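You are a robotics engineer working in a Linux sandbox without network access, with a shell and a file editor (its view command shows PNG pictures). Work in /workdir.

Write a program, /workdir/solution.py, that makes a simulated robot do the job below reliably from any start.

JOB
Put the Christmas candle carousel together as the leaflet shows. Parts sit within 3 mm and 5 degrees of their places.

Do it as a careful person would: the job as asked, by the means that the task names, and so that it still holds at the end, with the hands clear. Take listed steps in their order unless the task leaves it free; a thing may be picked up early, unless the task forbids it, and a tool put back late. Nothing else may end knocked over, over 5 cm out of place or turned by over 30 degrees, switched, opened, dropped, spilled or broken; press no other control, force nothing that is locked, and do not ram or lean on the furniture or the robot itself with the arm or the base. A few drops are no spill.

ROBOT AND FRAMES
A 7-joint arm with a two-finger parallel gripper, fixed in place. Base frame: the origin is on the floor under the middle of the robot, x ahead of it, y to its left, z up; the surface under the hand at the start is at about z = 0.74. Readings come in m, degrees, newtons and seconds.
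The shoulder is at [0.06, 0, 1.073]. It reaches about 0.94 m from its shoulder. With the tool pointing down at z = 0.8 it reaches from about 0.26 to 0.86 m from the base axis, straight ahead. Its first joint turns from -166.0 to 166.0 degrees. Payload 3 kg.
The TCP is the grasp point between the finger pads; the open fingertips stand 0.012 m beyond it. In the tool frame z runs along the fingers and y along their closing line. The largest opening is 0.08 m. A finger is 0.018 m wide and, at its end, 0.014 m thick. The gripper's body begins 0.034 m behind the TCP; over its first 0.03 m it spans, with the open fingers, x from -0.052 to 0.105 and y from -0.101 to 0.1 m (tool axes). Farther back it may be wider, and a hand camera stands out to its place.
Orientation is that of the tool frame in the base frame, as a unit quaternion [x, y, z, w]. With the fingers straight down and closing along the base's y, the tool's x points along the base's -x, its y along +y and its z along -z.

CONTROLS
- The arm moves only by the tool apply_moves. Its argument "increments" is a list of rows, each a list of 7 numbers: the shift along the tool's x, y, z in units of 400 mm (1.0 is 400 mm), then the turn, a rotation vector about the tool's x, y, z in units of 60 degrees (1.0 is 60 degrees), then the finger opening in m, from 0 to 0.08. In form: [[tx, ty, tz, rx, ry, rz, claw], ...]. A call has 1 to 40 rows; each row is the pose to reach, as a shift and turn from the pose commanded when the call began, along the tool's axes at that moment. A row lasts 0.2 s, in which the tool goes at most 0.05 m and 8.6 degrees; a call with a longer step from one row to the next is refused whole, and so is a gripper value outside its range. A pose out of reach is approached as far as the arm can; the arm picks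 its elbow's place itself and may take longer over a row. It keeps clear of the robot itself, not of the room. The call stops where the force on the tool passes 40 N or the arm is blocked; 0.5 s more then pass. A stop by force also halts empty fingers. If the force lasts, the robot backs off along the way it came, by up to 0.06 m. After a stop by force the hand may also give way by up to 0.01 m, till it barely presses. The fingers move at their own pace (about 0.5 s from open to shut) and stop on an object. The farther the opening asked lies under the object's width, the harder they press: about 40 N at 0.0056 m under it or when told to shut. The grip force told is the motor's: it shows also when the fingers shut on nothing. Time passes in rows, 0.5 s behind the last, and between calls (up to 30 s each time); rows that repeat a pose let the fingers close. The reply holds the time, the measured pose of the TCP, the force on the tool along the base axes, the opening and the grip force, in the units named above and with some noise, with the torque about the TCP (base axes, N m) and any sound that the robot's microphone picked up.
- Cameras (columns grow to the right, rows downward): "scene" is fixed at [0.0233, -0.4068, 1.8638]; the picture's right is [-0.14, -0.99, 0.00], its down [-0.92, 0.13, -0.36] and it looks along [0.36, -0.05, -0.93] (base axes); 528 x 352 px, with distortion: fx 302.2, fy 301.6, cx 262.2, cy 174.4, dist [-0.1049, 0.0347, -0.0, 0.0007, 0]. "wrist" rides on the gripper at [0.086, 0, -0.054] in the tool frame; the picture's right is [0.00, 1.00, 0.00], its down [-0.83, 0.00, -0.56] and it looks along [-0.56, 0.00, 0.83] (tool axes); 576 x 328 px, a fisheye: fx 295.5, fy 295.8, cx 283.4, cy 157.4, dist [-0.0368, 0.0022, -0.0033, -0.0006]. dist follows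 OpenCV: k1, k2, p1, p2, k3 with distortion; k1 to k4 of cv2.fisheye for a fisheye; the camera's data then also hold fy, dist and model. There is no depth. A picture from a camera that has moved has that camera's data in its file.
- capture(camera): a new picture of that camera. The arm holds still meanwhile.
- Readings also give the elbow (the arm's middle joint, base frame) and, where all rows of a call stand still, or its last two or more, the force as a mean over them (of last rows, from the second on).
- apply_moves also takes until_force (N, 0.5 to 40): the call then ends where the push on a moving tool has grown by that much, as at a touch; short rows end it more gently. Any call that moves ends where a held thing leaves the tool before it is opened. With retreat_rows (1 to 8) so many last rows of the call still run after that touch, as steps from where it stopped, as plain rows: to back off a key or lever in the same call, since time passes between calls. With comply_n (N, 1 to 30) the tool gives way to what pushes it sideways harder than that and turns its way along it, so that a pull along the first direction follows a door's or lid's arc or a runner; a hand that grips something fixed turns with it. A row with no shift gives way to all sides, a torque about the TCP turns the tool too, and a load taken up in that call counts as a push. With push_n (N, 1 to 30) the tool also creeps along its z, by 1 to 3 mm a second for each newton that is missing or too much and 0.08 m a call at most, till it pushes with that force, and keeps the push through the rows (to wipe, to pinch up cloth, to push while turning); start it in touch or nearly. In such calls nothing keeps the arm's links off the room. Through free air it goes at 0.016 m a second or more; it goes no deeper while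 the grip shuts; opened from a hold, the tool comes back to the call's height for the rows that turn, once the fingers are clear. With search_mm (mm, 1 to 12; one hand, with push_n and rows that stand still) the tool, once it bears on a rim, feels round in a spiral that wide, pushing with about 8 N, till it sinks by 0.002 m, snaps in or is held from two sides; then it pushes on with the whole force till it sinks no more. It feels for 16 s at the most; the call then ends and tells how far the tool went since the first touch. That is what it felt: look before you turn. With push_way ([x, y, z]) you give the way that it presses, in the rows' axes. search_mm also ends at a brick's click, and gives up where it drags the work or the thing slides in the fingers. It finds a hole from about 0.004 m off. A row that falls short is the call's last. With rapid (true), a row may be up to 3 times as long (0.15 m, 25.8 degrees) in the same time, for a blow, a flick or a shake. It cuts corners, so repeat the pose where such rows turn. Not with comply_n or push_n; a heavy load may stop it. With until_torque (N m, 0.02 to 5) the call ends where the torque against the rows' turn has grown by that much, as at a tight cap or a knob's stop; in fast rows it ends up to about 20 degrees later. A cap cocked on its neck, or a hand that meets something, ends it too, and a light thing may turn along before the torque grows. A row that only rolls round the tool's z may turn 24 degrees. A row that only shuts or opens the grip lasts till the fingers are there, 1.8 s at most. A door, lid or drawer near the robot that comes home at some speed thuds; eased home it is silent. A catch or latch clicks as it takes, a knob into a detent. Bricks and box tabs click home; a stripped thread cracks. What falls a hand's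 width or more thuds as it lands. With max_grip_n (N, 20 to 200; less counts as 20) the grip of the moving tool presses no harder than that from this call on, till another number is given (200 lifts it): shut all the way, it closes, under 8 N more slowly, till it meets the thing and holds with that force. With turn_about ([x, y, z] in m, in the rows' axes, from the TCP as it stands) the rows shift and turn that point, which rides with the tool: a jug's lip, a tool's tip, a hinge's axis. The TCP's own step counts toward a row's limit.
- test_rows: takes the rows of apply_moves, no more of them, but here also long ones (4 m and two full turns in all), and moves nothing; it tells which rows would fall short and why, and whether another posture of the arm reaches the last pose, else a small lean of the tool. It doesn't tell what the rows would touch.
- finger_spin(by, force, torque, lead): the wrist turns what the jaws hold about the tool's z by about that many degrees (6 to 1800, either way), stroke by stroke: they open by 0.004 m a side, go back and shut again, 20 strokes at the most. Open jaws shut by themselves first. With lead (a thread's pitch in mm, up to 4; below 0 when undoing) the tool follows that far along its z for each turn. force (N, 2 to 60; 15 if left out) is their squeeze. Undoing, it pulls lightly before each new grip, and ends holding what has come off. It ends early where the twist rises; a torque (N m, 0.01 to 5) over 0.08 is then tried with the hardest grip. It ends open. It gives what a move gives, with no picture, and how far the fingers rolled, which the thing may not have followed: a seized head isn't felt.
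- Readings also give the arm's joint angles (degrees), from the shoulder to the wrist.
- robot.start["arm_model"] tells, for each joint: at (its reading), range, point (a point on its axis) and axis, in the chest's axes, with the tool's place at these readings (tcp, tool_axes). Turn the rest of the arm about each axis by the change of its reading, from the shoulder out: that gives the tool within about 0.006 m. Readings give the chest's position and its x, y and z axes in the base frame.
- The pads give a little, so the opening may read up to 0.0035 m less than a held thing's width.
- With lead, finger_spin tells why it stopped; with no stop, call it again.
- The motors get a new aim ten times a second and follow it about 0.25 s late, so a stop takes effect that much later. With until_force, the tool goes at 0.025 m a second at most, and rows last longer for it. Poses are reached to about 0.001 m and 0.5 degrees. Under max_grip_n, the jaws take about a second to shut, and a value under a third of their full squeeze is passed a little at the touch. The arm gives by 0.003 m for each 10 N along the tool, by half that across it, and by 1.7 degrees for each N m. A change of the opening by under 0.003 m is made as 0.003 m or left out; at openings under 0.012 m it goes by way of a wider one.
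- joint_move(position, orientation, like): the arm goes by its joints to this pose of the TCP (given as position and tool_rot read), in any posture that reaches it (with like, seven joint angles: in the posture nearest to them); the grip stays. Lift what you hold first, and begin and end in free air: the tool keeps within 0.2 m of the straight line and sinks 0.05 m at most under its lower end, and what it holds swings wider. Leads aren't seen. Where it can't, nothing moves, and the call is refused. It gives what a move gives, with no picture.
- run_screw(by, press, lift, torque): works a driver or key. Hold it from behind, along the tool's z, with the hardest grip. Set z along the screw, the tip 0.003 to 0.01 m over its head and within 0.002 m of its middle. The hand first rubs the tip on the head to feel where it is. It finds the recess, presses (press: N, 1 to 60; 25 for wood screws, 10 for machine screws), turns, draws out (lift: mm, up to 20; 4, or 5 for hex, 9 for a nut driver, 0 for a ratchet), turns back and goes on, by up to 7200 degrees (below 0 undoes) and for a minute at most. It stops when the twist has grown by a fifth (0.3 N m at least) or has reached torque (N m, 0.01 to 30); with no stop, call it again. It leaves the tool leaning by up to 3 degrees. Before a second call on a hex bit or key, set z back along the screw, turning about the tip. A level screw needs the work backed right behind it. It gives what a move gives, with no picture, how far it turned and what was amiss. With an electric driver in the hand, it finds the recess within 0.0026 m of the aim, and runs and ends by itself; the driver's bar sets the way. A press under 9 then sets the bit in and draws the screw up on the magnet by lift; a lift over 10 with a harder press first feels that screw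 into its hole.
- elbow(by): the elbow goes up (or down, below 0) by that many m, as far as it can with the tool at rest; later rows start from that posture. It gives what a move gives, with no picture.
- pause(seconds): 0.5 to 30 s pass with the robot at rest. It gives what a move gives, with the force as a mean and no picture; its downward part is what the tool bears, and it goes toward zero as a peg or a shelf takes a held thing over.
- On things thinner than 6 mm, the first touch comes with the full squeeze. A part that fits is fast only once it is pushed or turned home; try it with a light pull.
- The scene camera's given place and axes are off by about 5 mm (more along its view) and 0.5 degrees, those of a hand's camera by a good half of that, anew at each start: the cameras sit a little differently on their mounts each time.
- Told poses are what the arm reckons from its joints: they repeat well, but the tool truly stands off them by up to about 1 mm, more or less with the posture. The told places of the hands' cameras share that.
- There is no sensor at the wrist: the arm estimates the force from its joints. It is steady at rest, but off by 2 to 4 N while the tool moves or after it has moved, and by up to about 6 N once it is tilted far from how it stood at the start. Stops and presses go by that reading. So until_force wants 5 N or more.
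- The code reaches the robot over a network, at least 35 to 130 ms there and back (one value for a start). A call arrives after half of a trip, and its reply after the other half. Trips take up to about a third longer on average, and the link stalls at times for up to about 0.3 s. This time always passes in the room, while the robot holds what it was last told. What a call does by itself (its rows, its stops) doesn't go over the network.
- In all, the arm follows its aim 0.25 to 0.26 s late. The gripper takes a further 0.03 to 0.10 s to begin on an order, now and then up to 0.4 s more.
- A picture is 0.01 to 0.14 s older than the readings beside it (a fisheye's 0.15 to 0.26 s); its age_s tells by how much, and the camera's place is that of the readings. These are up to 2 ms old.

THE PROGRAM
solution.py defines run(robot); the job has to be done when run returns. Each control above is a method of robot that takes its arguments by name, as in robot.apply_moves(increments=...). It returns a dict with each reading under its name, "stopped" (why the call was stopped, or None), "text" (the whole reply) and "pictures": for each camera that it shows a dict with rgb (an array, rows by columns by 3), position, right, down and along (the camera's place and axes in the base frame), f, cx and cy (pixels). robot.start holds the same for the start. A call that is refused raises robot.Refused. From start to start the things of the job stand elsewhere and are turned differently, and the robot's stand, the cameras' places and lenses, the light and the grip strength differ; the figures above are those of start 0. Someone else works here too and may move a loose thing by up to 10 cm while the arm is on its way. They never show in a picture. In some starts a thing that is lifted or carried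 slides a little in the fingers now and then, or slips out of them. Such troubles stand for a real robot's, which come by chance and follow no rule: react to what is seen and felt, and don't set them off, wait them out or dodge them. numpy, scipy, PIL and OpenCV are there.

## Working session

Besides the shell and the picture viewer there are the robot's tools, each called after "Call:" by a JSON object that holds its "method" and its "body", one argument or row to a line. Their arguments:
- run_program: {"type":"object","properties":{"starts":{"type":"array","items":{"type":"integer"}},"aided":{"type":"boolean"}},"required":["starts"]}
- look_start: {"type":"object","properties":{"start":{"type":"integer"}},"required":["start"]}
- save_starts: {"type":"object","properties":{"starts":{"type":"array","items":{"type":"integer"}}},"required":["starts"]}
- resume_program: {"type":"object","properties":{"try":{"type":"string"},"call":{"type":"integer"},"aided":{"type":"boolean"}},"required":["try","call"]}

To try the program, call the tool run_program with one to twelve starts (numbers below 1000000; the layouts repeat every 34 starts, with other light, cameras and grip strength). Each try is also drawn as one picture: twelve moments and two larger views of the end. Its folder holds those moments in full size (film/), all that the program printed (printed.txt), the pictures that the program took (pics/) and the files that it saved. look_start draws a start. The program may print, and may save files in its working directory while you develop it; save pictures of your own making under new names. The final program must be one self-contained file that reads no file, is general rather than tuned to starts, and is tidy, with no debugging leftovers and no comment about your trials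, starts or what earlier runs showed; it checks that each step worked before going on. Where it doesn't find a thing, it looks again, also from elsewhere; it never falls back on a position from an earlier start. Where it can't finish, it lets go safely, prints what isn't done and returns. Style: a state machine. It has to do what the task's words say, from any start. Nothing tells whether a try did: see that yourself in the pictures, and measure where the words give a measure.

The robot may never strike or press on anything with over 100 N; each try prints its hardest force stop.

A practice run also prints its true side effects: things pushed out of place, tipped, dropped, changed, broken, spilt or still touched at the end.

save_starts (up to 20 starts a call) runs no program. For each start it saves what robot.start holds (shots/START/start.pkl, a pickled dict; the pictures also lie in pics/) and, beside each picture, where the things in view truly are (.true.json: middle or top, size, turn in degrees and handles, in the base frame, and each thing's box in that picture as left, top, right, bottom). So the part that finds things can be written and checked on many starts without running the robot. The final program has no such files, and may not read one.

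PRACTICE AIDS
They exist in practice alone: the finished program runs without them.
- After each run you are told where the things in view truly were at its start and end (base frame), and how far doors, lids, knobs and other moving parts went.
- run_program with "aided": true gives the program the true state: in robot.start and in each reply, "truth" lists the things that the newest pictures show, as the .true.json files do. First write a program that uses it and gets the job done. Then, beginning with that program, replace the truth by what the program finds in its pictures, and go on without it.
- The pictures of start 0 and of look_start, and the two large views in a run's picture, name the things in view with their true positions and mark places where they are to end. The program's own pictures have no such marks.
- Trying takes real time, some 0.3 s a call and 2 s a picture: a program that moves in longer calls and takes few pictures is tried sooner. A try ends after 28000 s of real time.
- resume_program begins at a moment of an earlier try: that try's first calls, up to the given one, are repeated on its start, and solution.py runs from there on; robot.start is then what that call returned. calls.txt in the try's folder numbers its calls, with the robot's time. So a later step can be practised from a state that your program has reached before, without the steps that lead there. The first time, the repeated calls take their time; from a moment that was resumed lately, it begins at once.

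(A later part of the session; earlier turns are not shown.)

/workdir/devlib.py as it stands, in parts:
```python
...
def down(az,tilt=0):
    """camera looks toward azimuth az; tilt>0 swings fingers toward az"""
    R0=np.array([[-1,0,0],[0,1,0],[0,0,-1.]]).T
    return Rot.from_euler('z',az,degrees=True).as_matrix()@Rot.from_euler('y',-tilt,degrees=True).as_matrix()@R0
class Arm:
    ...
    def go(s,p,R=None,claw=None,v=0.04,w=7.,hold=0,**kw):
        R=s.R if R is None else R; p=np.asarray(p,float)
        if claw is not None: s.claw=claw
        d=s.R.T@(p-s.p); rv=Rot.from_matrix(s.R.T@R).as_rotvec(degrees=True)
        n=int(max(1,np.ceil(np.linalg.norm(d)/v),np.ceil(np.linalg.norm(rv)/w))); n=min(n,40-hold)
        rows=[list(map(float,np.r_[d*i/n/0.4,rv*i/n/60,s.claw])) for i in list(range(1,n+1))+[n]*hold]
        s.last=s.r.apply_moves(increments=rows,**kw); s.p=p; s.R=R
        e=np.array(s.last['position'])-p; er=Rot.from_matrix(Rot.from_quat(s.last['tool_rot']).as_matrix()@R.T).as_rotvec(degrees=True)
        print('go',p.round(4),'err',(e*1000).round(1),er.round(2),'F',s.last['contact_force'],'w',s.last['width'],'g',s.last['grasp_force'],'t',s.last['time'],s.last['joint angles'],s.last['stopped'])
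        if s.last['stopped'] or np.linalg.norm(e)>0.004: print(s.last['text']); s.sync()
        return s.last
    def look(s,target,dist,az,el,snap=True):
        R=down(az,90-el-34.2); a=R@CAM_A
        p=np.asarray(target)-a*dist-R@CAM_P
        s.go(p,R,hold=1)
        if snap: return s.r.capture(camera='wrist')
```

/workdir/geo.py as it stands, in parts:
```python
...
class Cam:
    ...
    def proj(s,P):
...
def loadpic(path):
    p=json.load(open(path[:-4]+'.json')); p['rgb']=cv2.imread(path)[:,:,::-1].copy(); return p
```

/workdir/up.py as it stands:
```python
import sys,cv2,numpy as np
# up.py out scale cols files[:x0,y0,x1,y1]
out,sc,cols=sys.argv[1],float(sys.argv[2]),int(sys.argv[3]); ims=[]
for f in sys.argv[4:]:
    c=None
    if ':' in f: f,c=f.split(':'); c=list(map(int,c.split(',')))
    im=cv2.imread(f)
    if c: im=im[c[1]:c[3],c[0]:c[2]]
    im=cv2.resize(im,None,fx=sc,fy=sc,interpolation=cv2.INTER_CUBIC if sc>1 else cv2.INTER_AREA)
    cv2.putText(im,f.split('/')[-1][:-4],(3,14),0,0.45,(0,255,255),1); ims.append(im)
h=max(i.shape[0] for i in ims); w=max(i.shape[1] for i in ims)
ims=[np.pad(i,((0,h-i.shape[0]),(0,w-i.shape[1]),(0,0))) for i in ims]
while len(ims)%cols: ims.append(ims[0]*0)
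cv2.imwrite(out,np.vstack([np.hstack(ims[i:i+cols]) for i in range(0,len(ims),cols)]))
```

View /workdir/tmp/a.png

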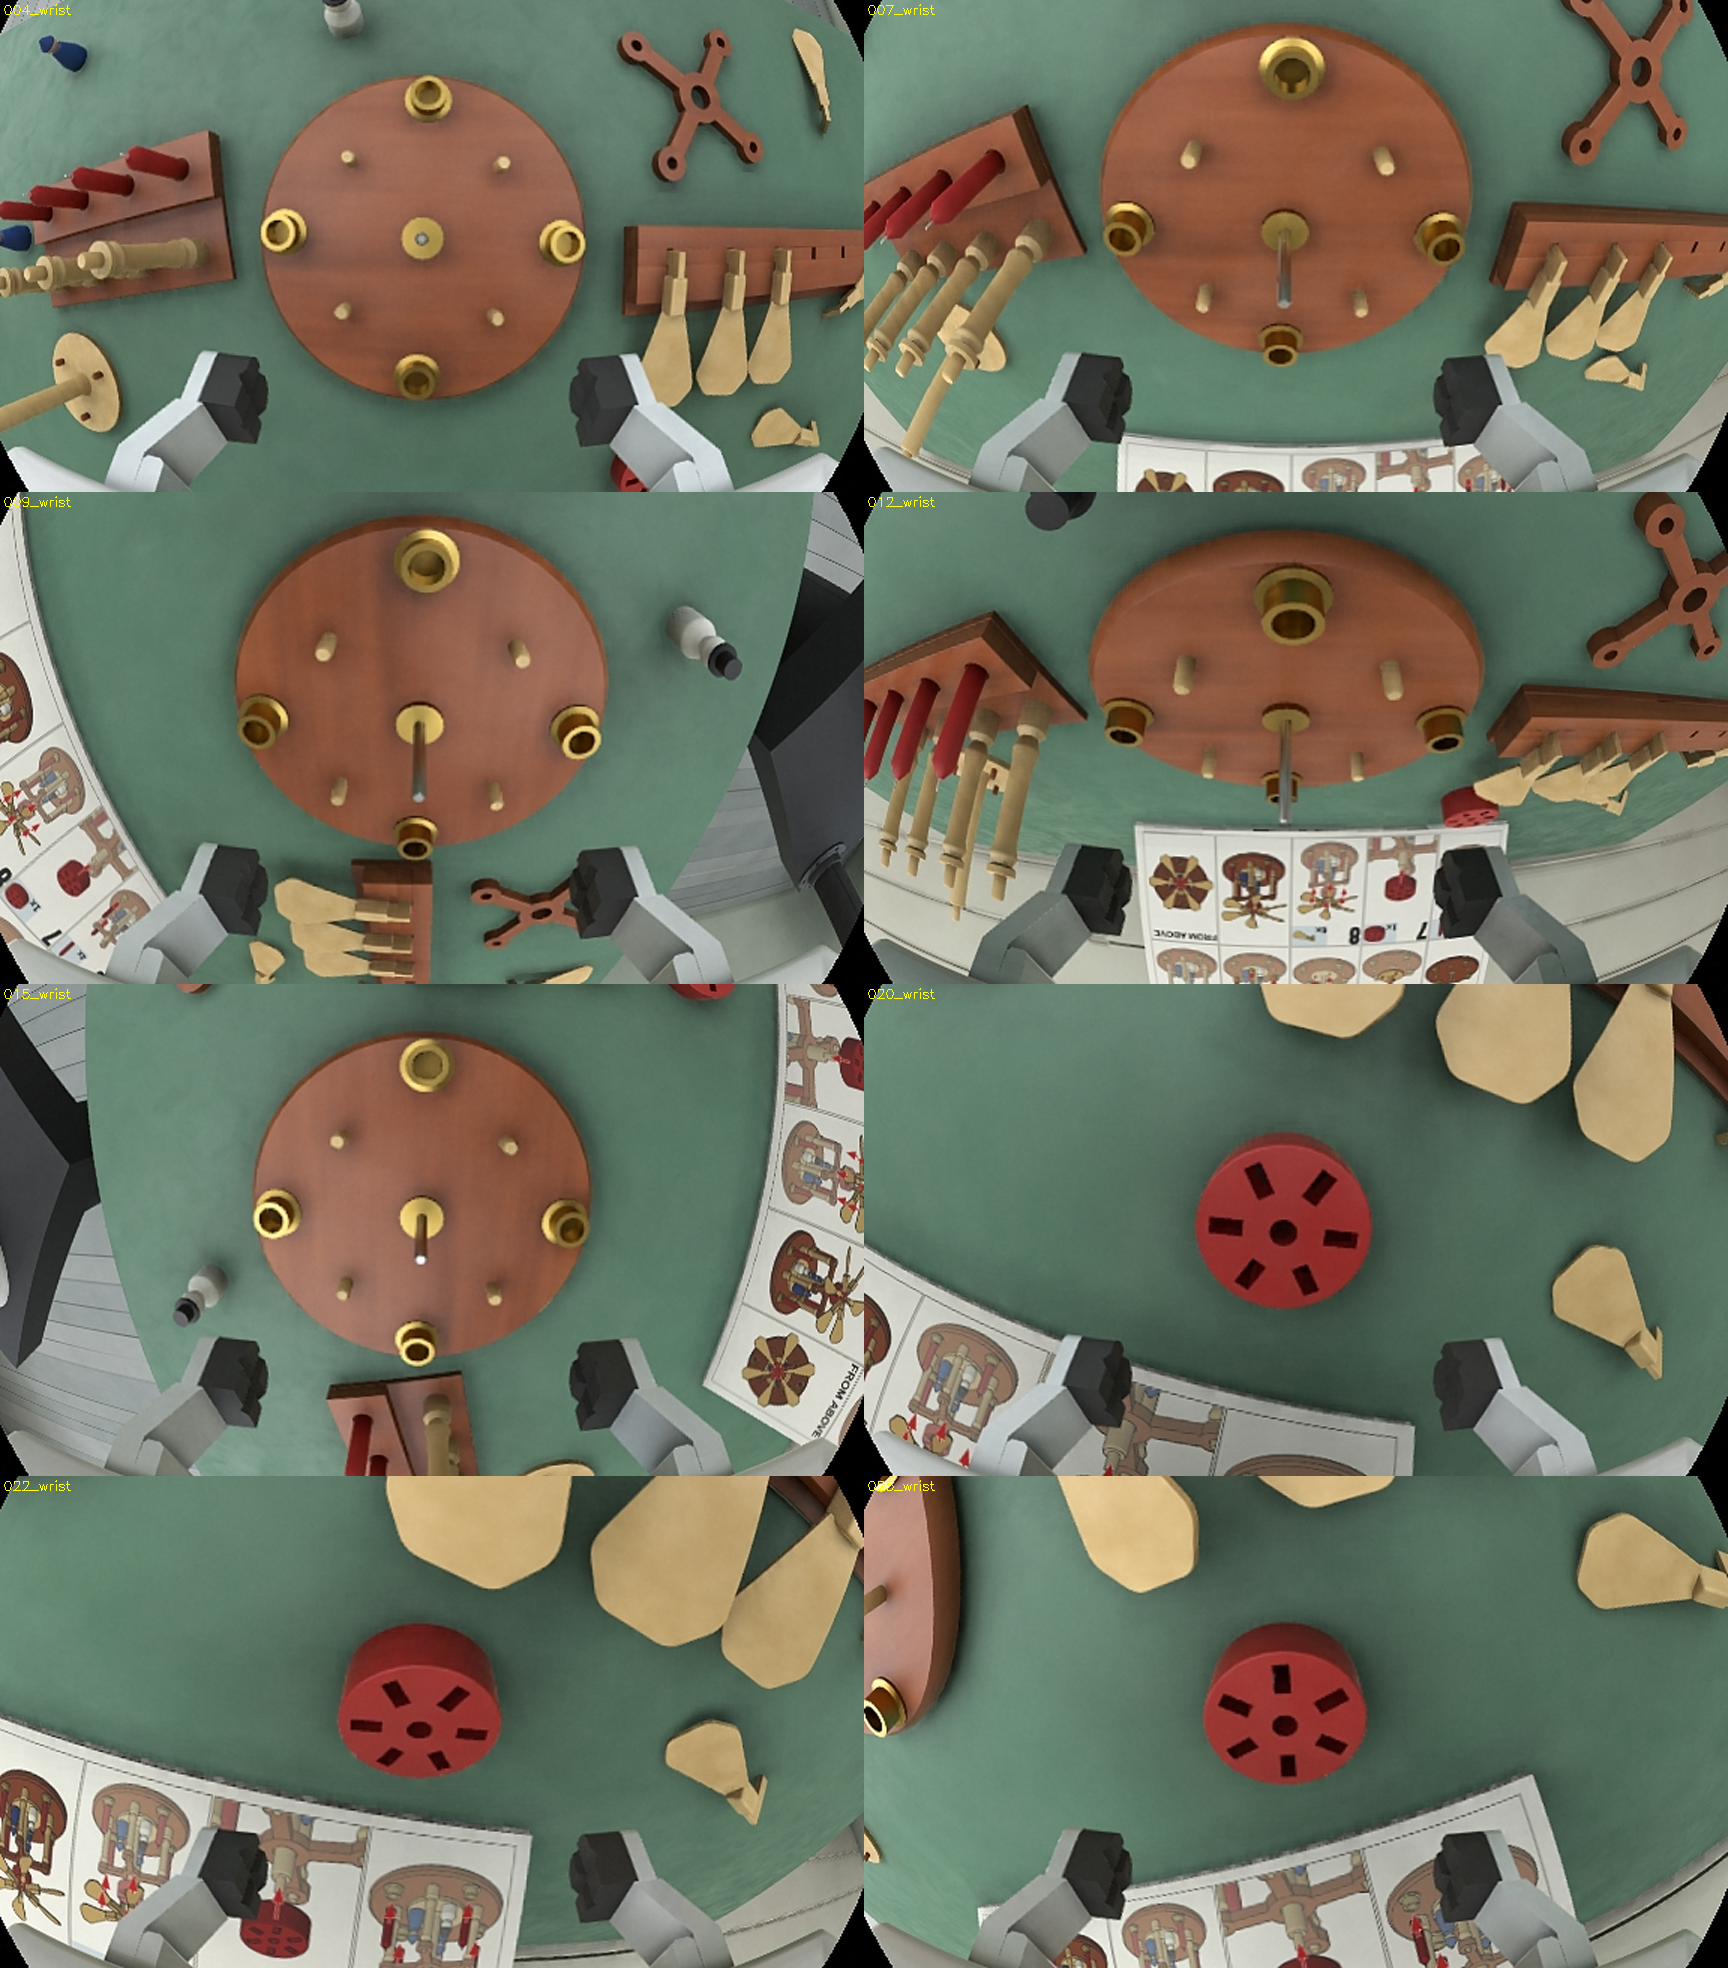

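View /workdir/tmp/b.png

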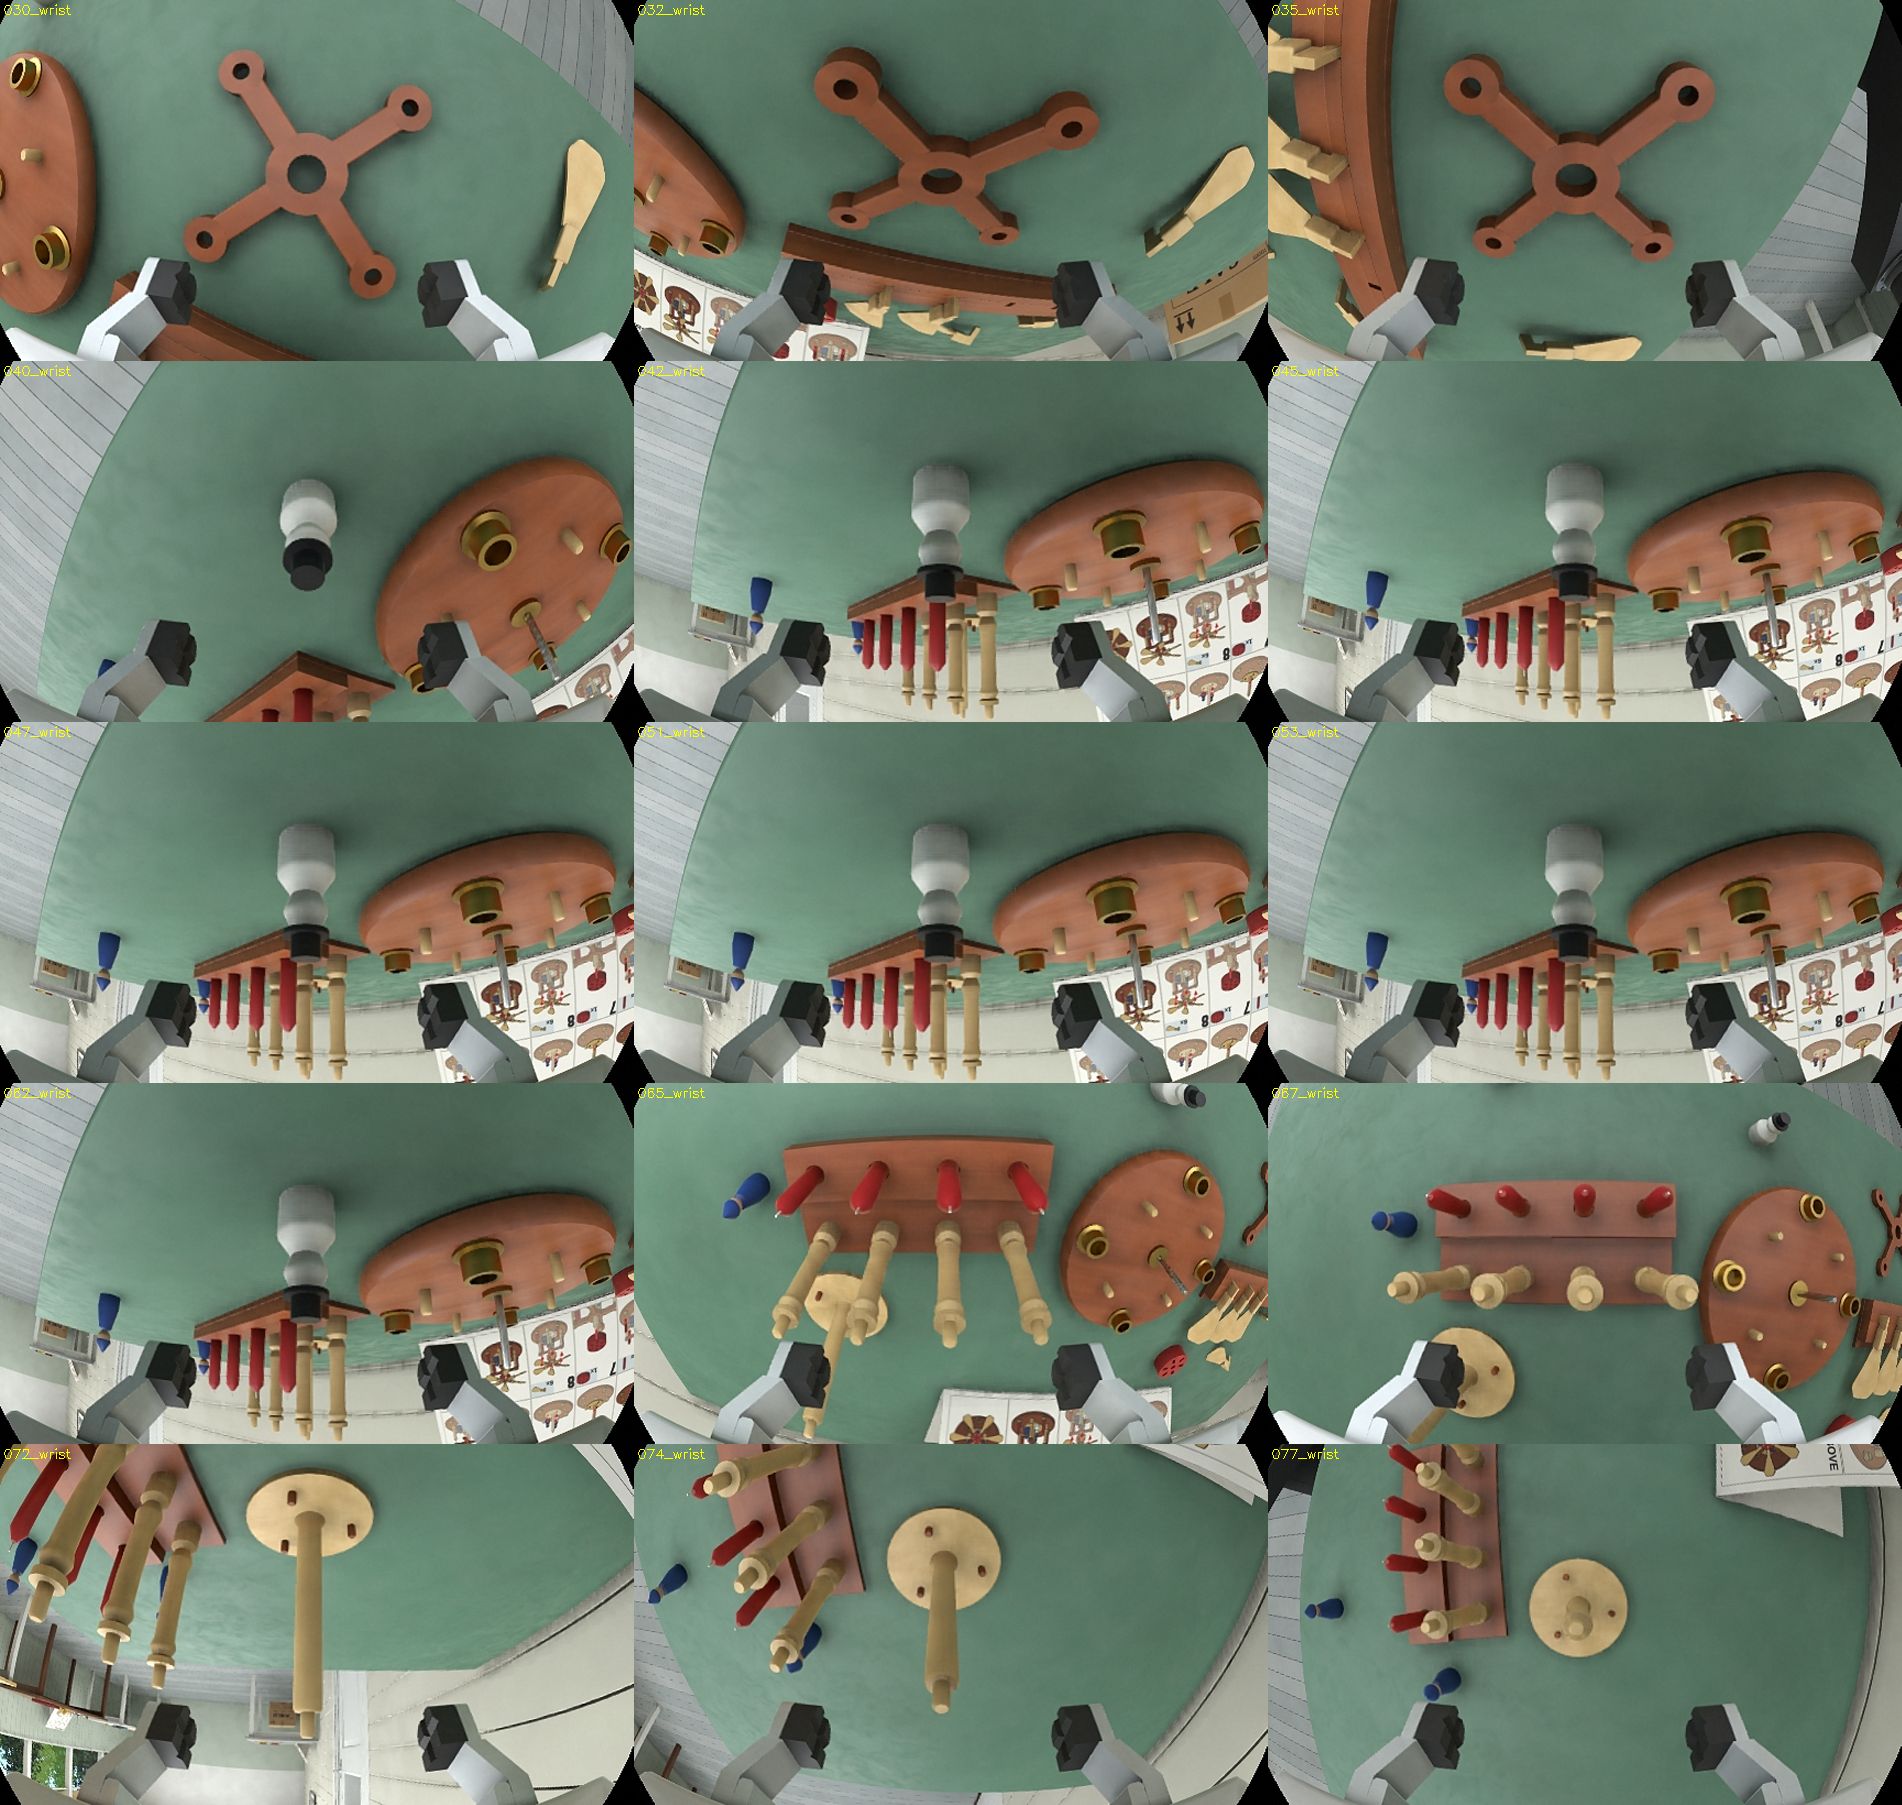

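```bash
cd /workdir; sed -i "s/print(s.last\['text'\]); s.sync()/print([l for l in s.last['text'].split(chr(10))[9:] if not l.startswith('chest')]); s.sync()/" devlib.py
cat > ex.py <<'E'
def run(robot):
    a=Arm(robot)
    def views(t,vs):
        for d,az,el in vs:
            a.look(t,d,az,el)
    def up(): a.go([a.p[0],a.p[1],max(a.p[2],0.98)])
    def over(t,az):
        up(); p=[t[0],t[1],0.98]; R=down(az); j1=np.degrees(np.arctan2(t[1],t[0]-0.06))
        r=robot.joint_move(position=p,orientation=list(Rot.from_matrix(R).as_quat()),like=[j1,10,0,120,0,50,j1-az])
        print(r['text']); a.last=r; a.p=np.array(p); a.R=R
    S=[0.489,0.047,0.769]; over([0.45,0.04],0)
    views(S,[(0.12,0,56),(0.12,-60,20)])
    V=[0.0,0.532,0.75]; over(V,96)
    views(V,[(0.135,96,90),(0.125,96,56),(0.125,30,56),(0.125,30,25),(0.125,-30,40),(0.14,60,56),(0.125,150,56),(0.125,150,25),(0.125,210,35)])
    V=[0.256,0.747,0.75]; over([0.25,0.68],70)
    views(V,[(0.135,70,85),(0.125,70,50),(0.125,150,50),(0.125,-20,50)])
    V=[0.118,0.713,0.758]; over(V,80)
    views(V,[(0.135,80,85),(0.135,0,40)])
    V=[0.30,0.544,0.765]; over(V,60)
    views(V,[(0.135,50,90),(0.13,50,45),(0.13,140,56),(0.13,140,35),(0.14,220,56)])
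    V=[0.228,0.622,0.765]; over(V,60)
    views(V,[(0.13,-40,56),(0.13,-40,25)])
    over([0.4,0.5],45)
    A=np.array([0.352,0.784,0.74]);B=np.array([0.656,0.45,0.74]);U=np.array([0.14,0.115,0.22])
    for u,v in [(0.3,0.66),(0.7,0.66),(0.8,0.25),(0.35,0.25)]:
        a.look(A+(B-A)*u+U*v,0.19,43,45)
    up()
E
cat devlib.py ex.py > solution.py
```

```text
(no output)
```

Call:
{"method": "run_program", "body": {
  "starts": [2],
  "aided": true
}}

```text
start 2: the program ran to its end; ended at 111 s after 71 calls; force stops 0; side effects: none; picture: runs/006_start2/film.png
truly, at the start (base frame, m): carousel base middle [0.38, 0.381, 0.777], turned -47.0 degrees; carousel turntable middle [0.674, 0.265, 0.814], turned 132.0 degrees; snowman figure middle [0.314, 0.239, 0.766], turned -88.0 degrees; carol singer figure middle [0.489, 0.047, 0.769], turned -159.0 degrees; carol singer figure middle [0.645, 0.119, 0.769], turned 148.0 degrees; carousel post middle [0.496, 0.28, 0.805], turned -35.0 degrees; small candle middle [0.463, 0.235, 0.782], turned -35.0 degrees; carousel post middle [0.537, 0.252, 0.805], turned -35.0 degrees; small candle middle [0.504, 0.206, 0.782], turned -35.0 degrees; carousel post middle [0.577, 0.223, 0.805], turned -35.0 degrees; small candle middle [0.545, 0.177, 0.782], turned -35.0 degrees; carousel post middle [0.618, 0.194, 0.805], turned -35.0 degrees; small candle middle [0.586, 0.148, 0.782], turned -35.0 degrees; carousel cross middle [0.162, 0.452, 0.745], turned 148.0 degrees; fan hub middle [0.383, 0.621, 0.751], turned -97.0 degrees; fan vane middle [0.118, 0.713, 0.758], turned 156.0 degrees
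truly, at the end (base frame, m): carousel base middle [0.38, 0.381, 0.777], turned -47.0 degrees; carousel turntable middle [0.674, 0.265, 0.814], turned 132.0 degrees; carol singer figure middle [0.489, 0.047, 0.769], turned -159.0 degrees; carol singer figure middle [0.645, 0.119, 0.769], turned 148.0 degrees; carousel post middle [0.496, 0.28, 0.805], turned -35.0 degrees; small candle middle [0.463, 0.235, 0.782], turned -35.0 degrees; carousel post middle [0.537, 0.252, 0.805], turned -35.0 degrees; small candle middle [0.504, 0.206, 0.782], turned -35.0 degrees; carousel post middle [0.577, 0.223, 0.805], turned -35.0 degrees; small candle middle [0.545, 0.177, 0.782], turned -35.0 degrees; carousel post middle [0.618, 0.194, 0.805], turned -35.0 degrees; small candle middle [0.586, 0.148, 0.782], turned -35.0 degrees; carousel cross middle [0.162, 0.452, 0.745], turned 148.0 degrees; fan hub middle [0.383, 0.621, 0.751], turned -97.0 degrees; fan vane middle [0.118, 0.713, 0.758], turned 156.0 degrees; fan vane middle [0.263, 0.747, 0.747], turned -66.0 degrees
[0.2942 0.5392 0.8268] err [0.3 0.3 0.2] [0.17 0.02 0.13] F [1.3, 0.3, -1.3] w 0.0801 g 0.1 t 83.8 [32.8, 33.9, 33.5, 117.6, -30.9, 36.9, -133.0] None
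go [0.2942 0.5392 0.98  ] err [ 0.6 -0.5  0. ] [ 0.17  0.02 -0.01] F [-0.1, -0.4, -0.2] w 0.0801 g 0.2 t 85.5 [23.2, 17.3, 45.6, 116.3, -15.7, 52.1, -142.8] None
time: 90.0
position: [0.2282, 0.6216, 0.9801]
tool_rot: [-0.5, 0.866, 0.001, -0.001]
contact_force: [0.0, 1.1, -0.9]
moment: [-0.07, -0.15, -0.07]
width: 0.0801
grasp_force: 0.1
joint angles: [80.6, 21.6, -6.5, 103.0, 3.1, 55.5, 12.9]
elbow: [0.1, 0.189, 1.3361]
chest position: [0.0001, -0.0001, 1.0731]
chest axes: [[1.0, 0.0, 0.0], [0.0, 1.0, 0.0], [0.0, 0.0, 1.0]]
go [0.2381 0.6136 0.8185] err [ 0.  -0.3 -0.5] [-0.12  0.21  0.23] F [1.7, 0.4, -0.4] w 0.0801 g 0.0 t 93.9 [92.3, 38.0, -19.6, 106.1, 19.5, 39.2, 101.1] None
go [0.2155 0.6325 0.8176] err [ 0.3 -0.2  0.3] [ 0.14  0.01 -0.11] F [0.1, 0.5, -1.8] w 0.0801 g 0.1 t 96.0 [115.4, 56.8, -42.4, 87.1, 10.1, 63.7, 117.3] None
go [0.2155 0.6325 0.98  ] err [-0.1 -0.2  0.2] [ 0.18  0.12 -0.12] F [-0.1, 1.8, 0.1] w 0.0801 g 0.0 t 97.9 [123.3, 47.2, -55.2, 85.0, 9.6, 78.0, 111.2] None
time: 101.1
position: [0.4002, 0.4998, 0.9799]
tool_rot: [-0.382, 0.924, -0.001, -0.001]
contact_force: [0.6, -0.7, -1.1]
moment: [0.02, 0.05, 0.0]
width: 0.0801
grasp_force: 0.1
joint angles: [61.1, 15.3, -5.6, 112.5, 1.8, 52.4, 9.6]
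elbow: [0.146, 0.1381, 1.3559]
chest position: [0.0002, -0.0001, 1.0731]
chest axes: [[1.0, 0.0, -0.0001], [0.0, 1.0, 0.0], [0.0001, 0.0, 1.0]]
go [0.5065 0.7326 0.9826] err [-10.8 -22.7  -0.5] [-0.86  0.71  0.23] F [1.8, 0.4, -0.7] w 0.0801 g 0.0 t 103.5 [60.1, 66.4, -3.6, 28.8, 0.5, 75.5, 15.6] None
['out of reach, approached as far as the arm can: row 7 (row 7: the arm is stretched; short by 0.025 m and 1.0 degrees)', "joints allow a turn about the tool's z of: [100.0, -230.0]"]
go [0.6281 0.599  0.9826] err [ 0.5 -0.3 -0.3] [ 0.05  0.1  -0.22] F [0.8, 1.4, -1.1] w 0.0801 g 0.0 t 105.7 [49.1, 56.0, -5.1, 48.0, 4.0, 65.4, 2.5] None
go [0.6011 0.5184 0.8924] err [-0.   0.2 -0.4] [ 0.05  0.1  -0.22] F [1.0, 1.2, -0.3] w 0.0801 g 0.1 t 107.5 [47.6, 42.0, -4.7, 86.6, 4.5, 40.7, -1.5] None
go [0.4643 0.6687 0.8924] err [ 0.4  0.5 -0.4] [ 0.05  0.1  -0.22] F [2.0, 1.4, -1.4] w 0.0801 g 0.0 t 109.9 [63.8, 48.8, -6.2, 74.5, 2.1, 46.6, 15.9] None
go [0.4643 0.6687 0.98  ] err [0.3 0.4 0.2] [ 0.05  0.1  -0.22] F [0.0, 1.4, -1.0] w 0.0801 g 0.1 t 111.3 [63.6, 42.6, -6.1, 71.8, 1.3, 55.4, 16.0] None
```

```bash
cd /workdir; python3 up.py tmp/a.png 1.25 5 $(ls runs/006_start2/pics/*wrist.png | sed -n 2,25p | sed 's/$/:135,15,435,300/'); python3 up.py tmp/b.png 1.4 2 $(ls runs/006_start2/pics/*wrist.png | sed -n '26,29p'); python3 -c "
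import cv2; cv2.imwrite('tmp/b.png',cv2.imread('tmp/b.png')[::-1,::-1])"
```

```text
(no output)
```

View /workdir/tmp/a.png

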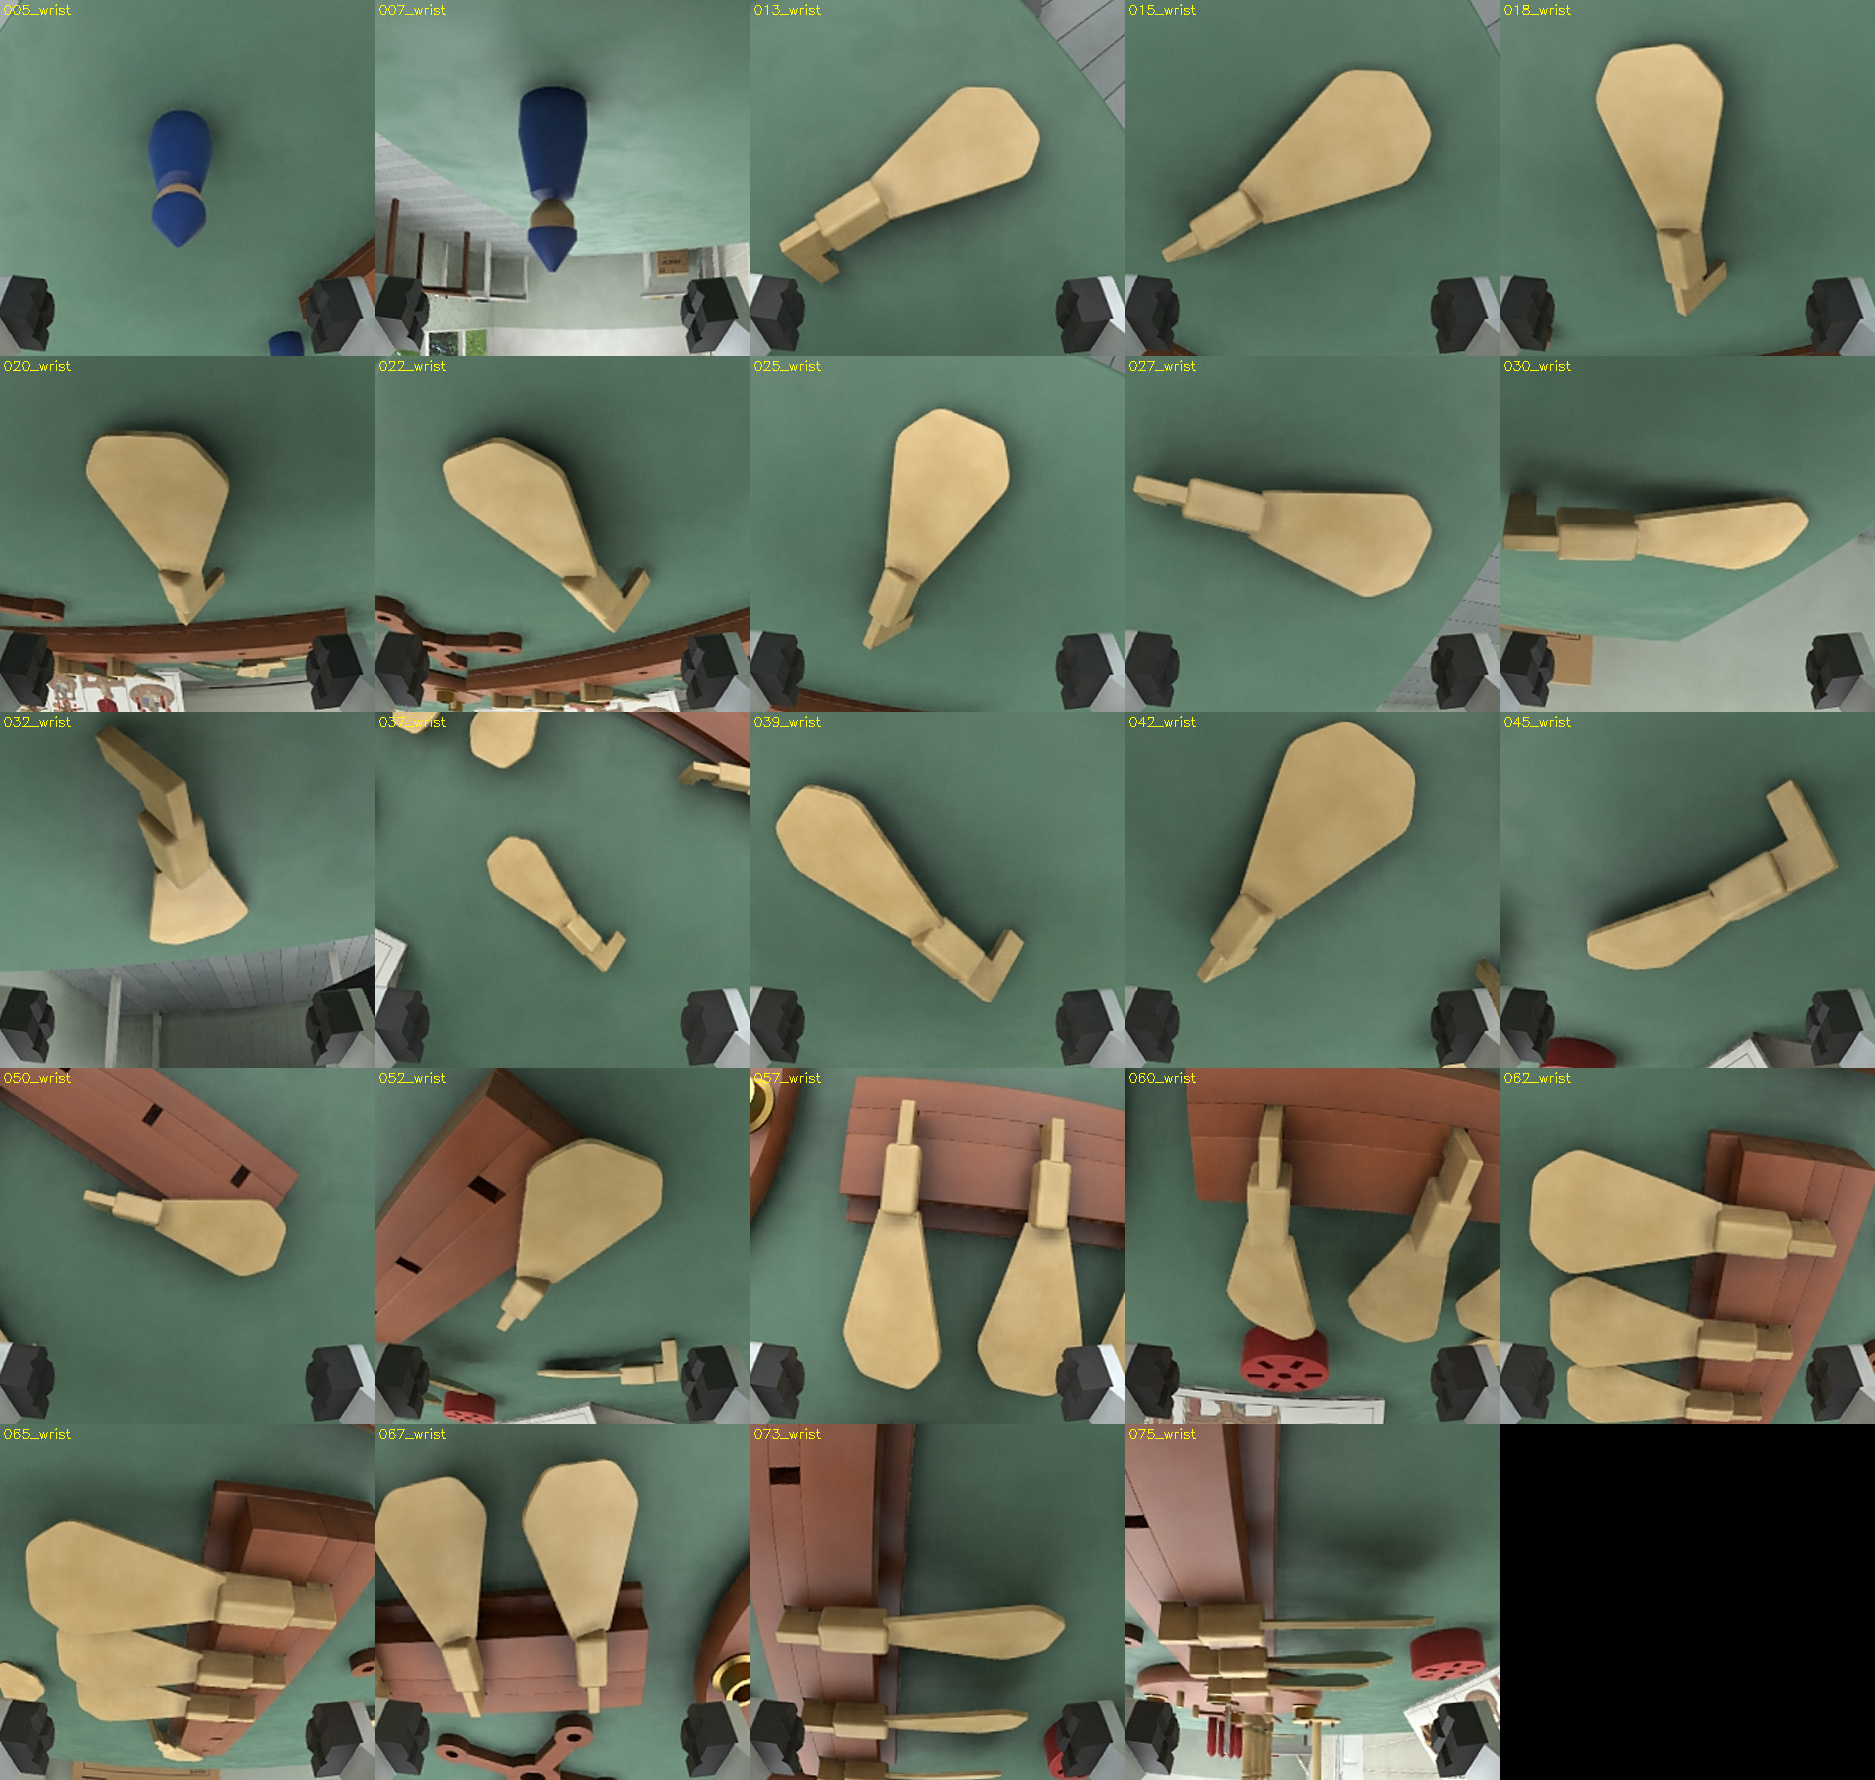

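View /workdir/tmp/b.png

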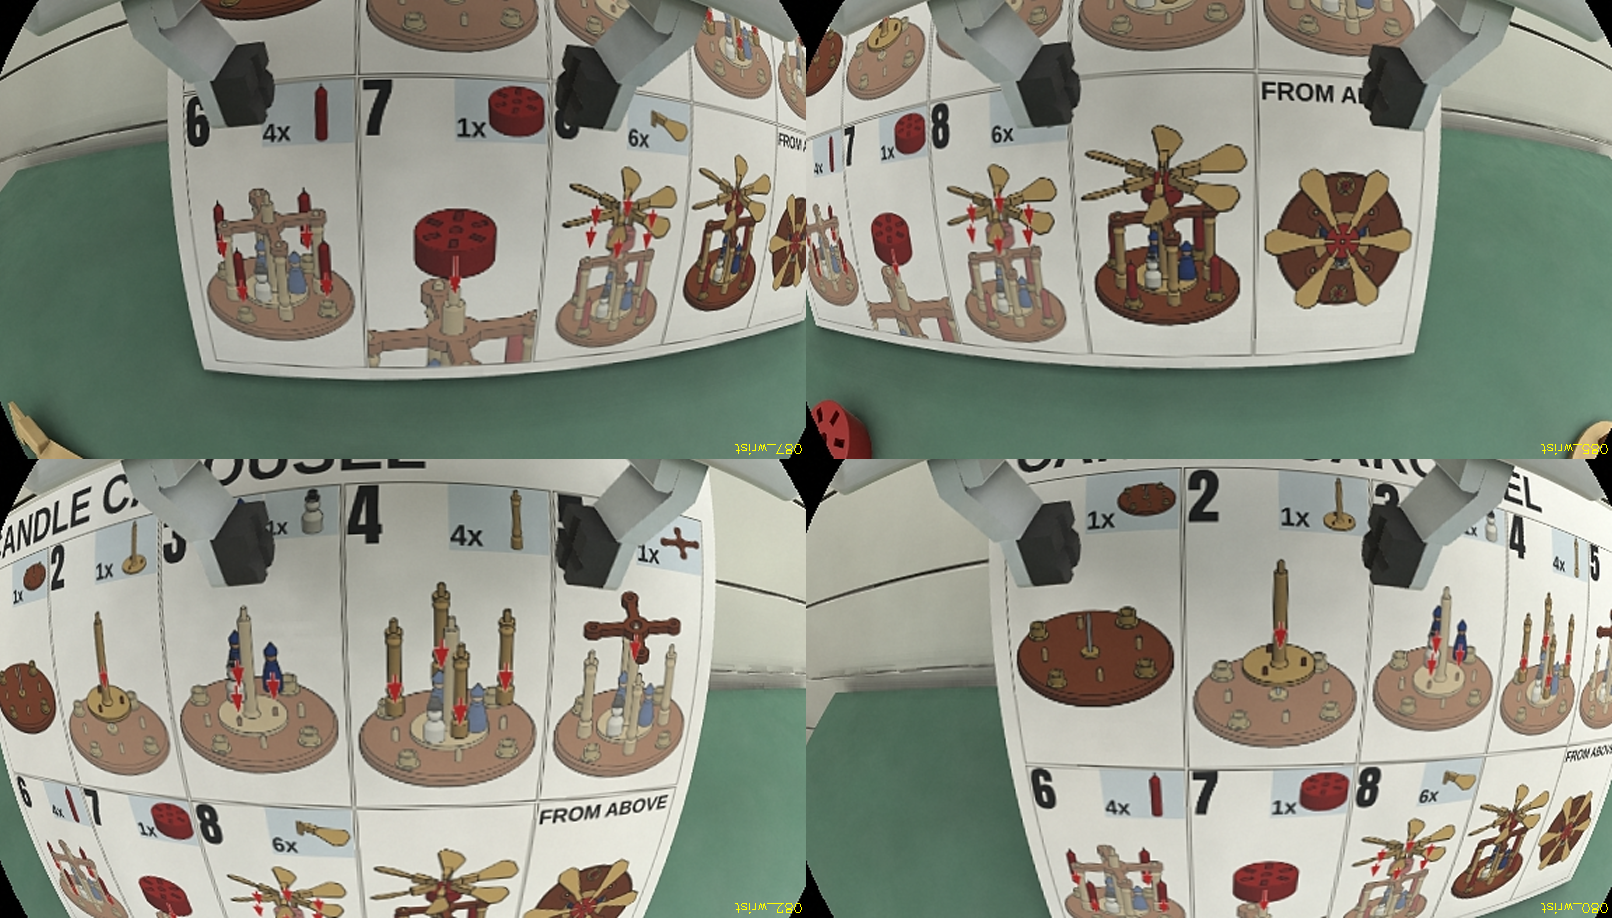

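```bash
cd /workdir; cat > ex.py <<'E'
def run(robot):
    a=Arm(robot)
    c=robot.start['pictures']['scene']; C=np.array(c['position']); al=np.array(c['along']); dn=np.array(c['down']); rt=np.array(c['right'])
    a.go(a.p+[0,0,0.05],down(45))
    for w in [0.08,0.06,0.04,0.02,0.0]:
        a.go(a.p,claw=w,hold=2); robot.capture(camera='wrist')
    a.go(a.p,claw=0.02,hold=2)
    z=-dn
    for y in [al,-al,rt,-rt]:
        R=np.array([np.cross(y,z),y,z]).T; R=Rot.from_matrix(R).as_matrix()
        p=C+al*0.30+z*0.05
        try:
            r=robot.joint_move(position=list(p),orientation=list(Rot.from_matrix(R).as_quat())); print(r['position'],r['tool_rot'],r['joint angles'])
            robot.pause(seconds=0.5)
            robot.capture(camera='scene')
        except robot.Refused as e: print('refused',e)
    R=Rot.from_matrix(np.array([np.cross(rt,-al),rt,-al]).T).as_matrix()
    try:
        r=robot.joint_move(position=list(C+al*0.22),orientation=list(Rot.from_matrix(R).as_quat())); print(r['position'],r['tool_rot'],r['joint angles'])
        robot.capture(camera='scene')
    except robot.Refused as e: print('refused',e)
    print(robot.test_rows(increments=[[0,0,0.1,0,0,0,0.02],[0,0,2,0,0,0,0.02]]))
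E
cat devlib.py ex.py > solution.py
```

```text
(no output)
```

Call:
{"method": "run_program", "body": {
  "starts": [2]
}}

```text
start 2: the program ran to its end; ended at 30 s after 26 calls; force stops 0; side effects: none; picture: runs/007_start2/film.png
truly, at the start (base frame, m): carousel base middle [0.38, 0.381, 0.777], turned -47.0 degrees; carousel turntable middle [0.674, 0.265, 0.814], turned 132.0 degrees; snowman figure middle [0.314, 0.239, 0.766], turned -88.0 degrees; carol singer figure middle [0.489, 0.047, 0.769], turned -159.0 degrees; carol singer figure middle [0.645, 0.119, 0.769], turned 148.0 degrees; carousel post middle [0.496, 0.28, 0.805], turned -35.0 degrees; small candle middle [0.463, 0.235, 0.782], turned -35.0 degrees; carousel post middle [0.537, 0.252, 0.805], turned -35.0 degrees; small candle middle [0.504, 0.206, 0.782], turned -35.0 degrees; carousel post middle [0.577, 0.223, 0.805], turned -35.0 degrees; small candle middle [0.545, 0.177, 0.782], turned -35.0 degrees; carousel post middle [0.618, 0.194, 0.805], turned -35.0 degrees; small candle middle [0.586, 0.148, 0.782], turned -35.0 degrees; carousel cross middle [0.162, 0.452, 0.745], turned 148.0 degrees; fan hub middle [0.383, 0.621, 0.751], turned -97.0 degrees; fan vane middle [0.118, 0.713, 0.758], turned 156.0 degrees
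truly, at the end (base frame, m): carousel base middle [0.38, 0.381, 0.777], turned -47.0 degrees; carousel turntable middle [0.674, 0.265, 0.814], turned 132.0 degrees; carousel post middle [0.577, 0.223, 0.805], turned -35.0 degrees; carousel post middle [0.618, 0.194, 0.805], turned -35.0 degrees; fan hub middle [0.383, 0.621, 0.751], turned -97.0 degrees; fan vane middle [0.118, 0.713, 0.758], turned 156.0 degrees; fan vane middle [0.263, 0.747, 0.747], turned -66.0 degrees; fan vane middle [0.006, 0.537, 0.747], turned -142.0 degrees; fan vane middle [0.31, 0.536, 0.762], turned 45.0 degrees
go [0.3997 0.359  1.0803] err [-0.1 -0.5  0.2] [ 0.11  0.04 -0.08] F [1.6, 0.6, -1.3] w 0.0801 g 0.0 t 2.0 [47.5, -9.6, -0.9, 128.1, -0.1, 61.4, 1.7] None
go [0.3997 0.359  1.0803] err [-0.1 -0.5  0.3] [ 0.11  0.04 -0.08] F [1.2, 0.4, -1.1] w 0.0801 g 0.1 t 3.3 [47.5, -9.6, -0.9, 128.1, -0.1, 61.4, 1.7] None
go [0.3997 0.359  1.0803] err [-0.1 -0.5  0.3] [ 0.11  0.04 -0.08] F [1.4, 0.4, -1.1] w 0.0598 g 0.1 t 4.9 [47.5, -9.6, -0.9, 128.1, -0.1, 61.4, 1.7] None
go [0.3997 0.359  1.0803] err [-0.1 -0.5  0.3] [ 0.11  0.04 -0.08] F [1.3, 0.4, -1.1] w 0.0399 g 0.0 t 6.3 [47.5, -9.6, -0.9, 128.1, -0.1, 61.4, 1.7] None
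go [0.3997 0.359  1.0803] err [-0.1 -0.5  0.3] [ 0.11  0.04 -0.08] F [1.3, 0.4, -1.1] w 0.0199 g 0.0 t 7.9 [47.5, -9.6, -0.9, 128.1, -0.1, 61.4, 1.7] None
go [0.3997 0.359  1.0803] err [-0.1 -0.5  0.3] [ 0.11  0.04 -0.08] F [1.3, 0.4, -1.1] w 0.0 g 23.1 t 9.6 [47.5, -9.6, -0.9, 128.1, -0.1, 61.4, 1.7] None
go [0.3997 0.359  1.0803] err [-0.1 -0.5  0.3] [ 0.11  0.04 -0.08] F [1.3, 0.3, -1.1] w 0.0199 g 0.1 t 11.3 [47.5, -9.6, -0.9, 128.1, -0.1, 61.4, 1.7] None
[0.3212, 0.3207, 1.5543] [-0.562, 0.291, -0.359, 0.686] [16.9, -49.0, 18.7, 134.6, -14.4, -10.0, -61.3]
[0.3213, 0.321, 1.5545] [0.291, 0.56, 0.687, 0.36] [5.5, -45.7, 16.2, 112.0, -114.6, -16.3, -139.3]
[0.3212, 0.3202, 1.5542] [0.601, 0.188, 0.74, -0.234] [37.9, -44.7, 2.0, 123.0, -91.4, 4.7, -87.9]
[0.3212, 0.3204, 1.5543] [-0.19, 0.601, 0.234, 0.74] [47.0, -44.7, -2.2, 123.2, -94.2, 9.8, 90.6]
refused it found no way there; nothing moved
{'stopped': None, 'text': 'would fall short: row 2 (row 2: the arm is stretched; short by 0.437 m and 0.0 degrees; no clear posture reaches the last pose from here)', 'would fall short': 'row 2 (row 2: the arm is stretched; short by 0.437 m and 0.0 degrees; no clear posture reaches the last pose from here)', 'pictures': {}}
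```

```bash
cd /workdir; cat > tmp/hand.py <<'E'
import sys; sys.path.insert(0,'.')
from geo import *
import glob
P=[([0.3212, 0.3207, 1.5543],[-0.562, 0.291, -0.359, 0.686]),([0.3213, 0.321, 1.5545],[0.291, 0.56, 0.687, 0.36]),([0.3212, 0.3202, 1.5542],[0.601, 0.188, 0.74, -0.234]),([0.3212, 0.3204, 1.5543],[-0.19, 0.601, 0.234, 0.74])]
ims=[]
for i,(f,(p,q)) in enumerate(zip(sorted(glob.glob('runs/007_start2/pics/*scene.png'))[1:],P)):
    c=Cam(loadpic(f)); R=Rot.from_quat(q).as_matrix()
    u,v=np.meshgrid(np.arange(-0.13,0.13,1/3000),np.arange(-0.17,0.03,1/3000))
    L=np.stack([u,0*u,v] if i<2 else [0*u,u,v],-1)
    m=c.proj(L@R.T+p).astype('f4'); im=cv2.remap(c.rgb[:,:,::-1].copy(),m[...,0],m[...,1],cv2.INTER_CUBIC)
    for k in range(-12,13,2): x=int((k/100+0.13)*3000); im[::4,x]=(0,0,255); cv2.putText(im,str(k*10),(x-10,12),0,0.4,(0,0,255))
    for k in range(-16,3,2): y=int((k/100+0.17)*3000); im[y,::4]=(0,0,255); cv2.putText(im,str(k*10),(0,y),0,0.4,(0,0,255))
    ims.append(im)
cv2.imwrite('tmp/a.png',np.vstack([np.hstack(ims[:2]),np.hstack(ims[2:])]))
E
python3 tmp/hand.py;  python3 up.py tmp/b.png 3 1 $(ls runs/007_start2/pics/*wrist.png | sed -n '2p;5,6p' | sed 's/$/:60,210,520,328/')
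```

```text
(no output)
```

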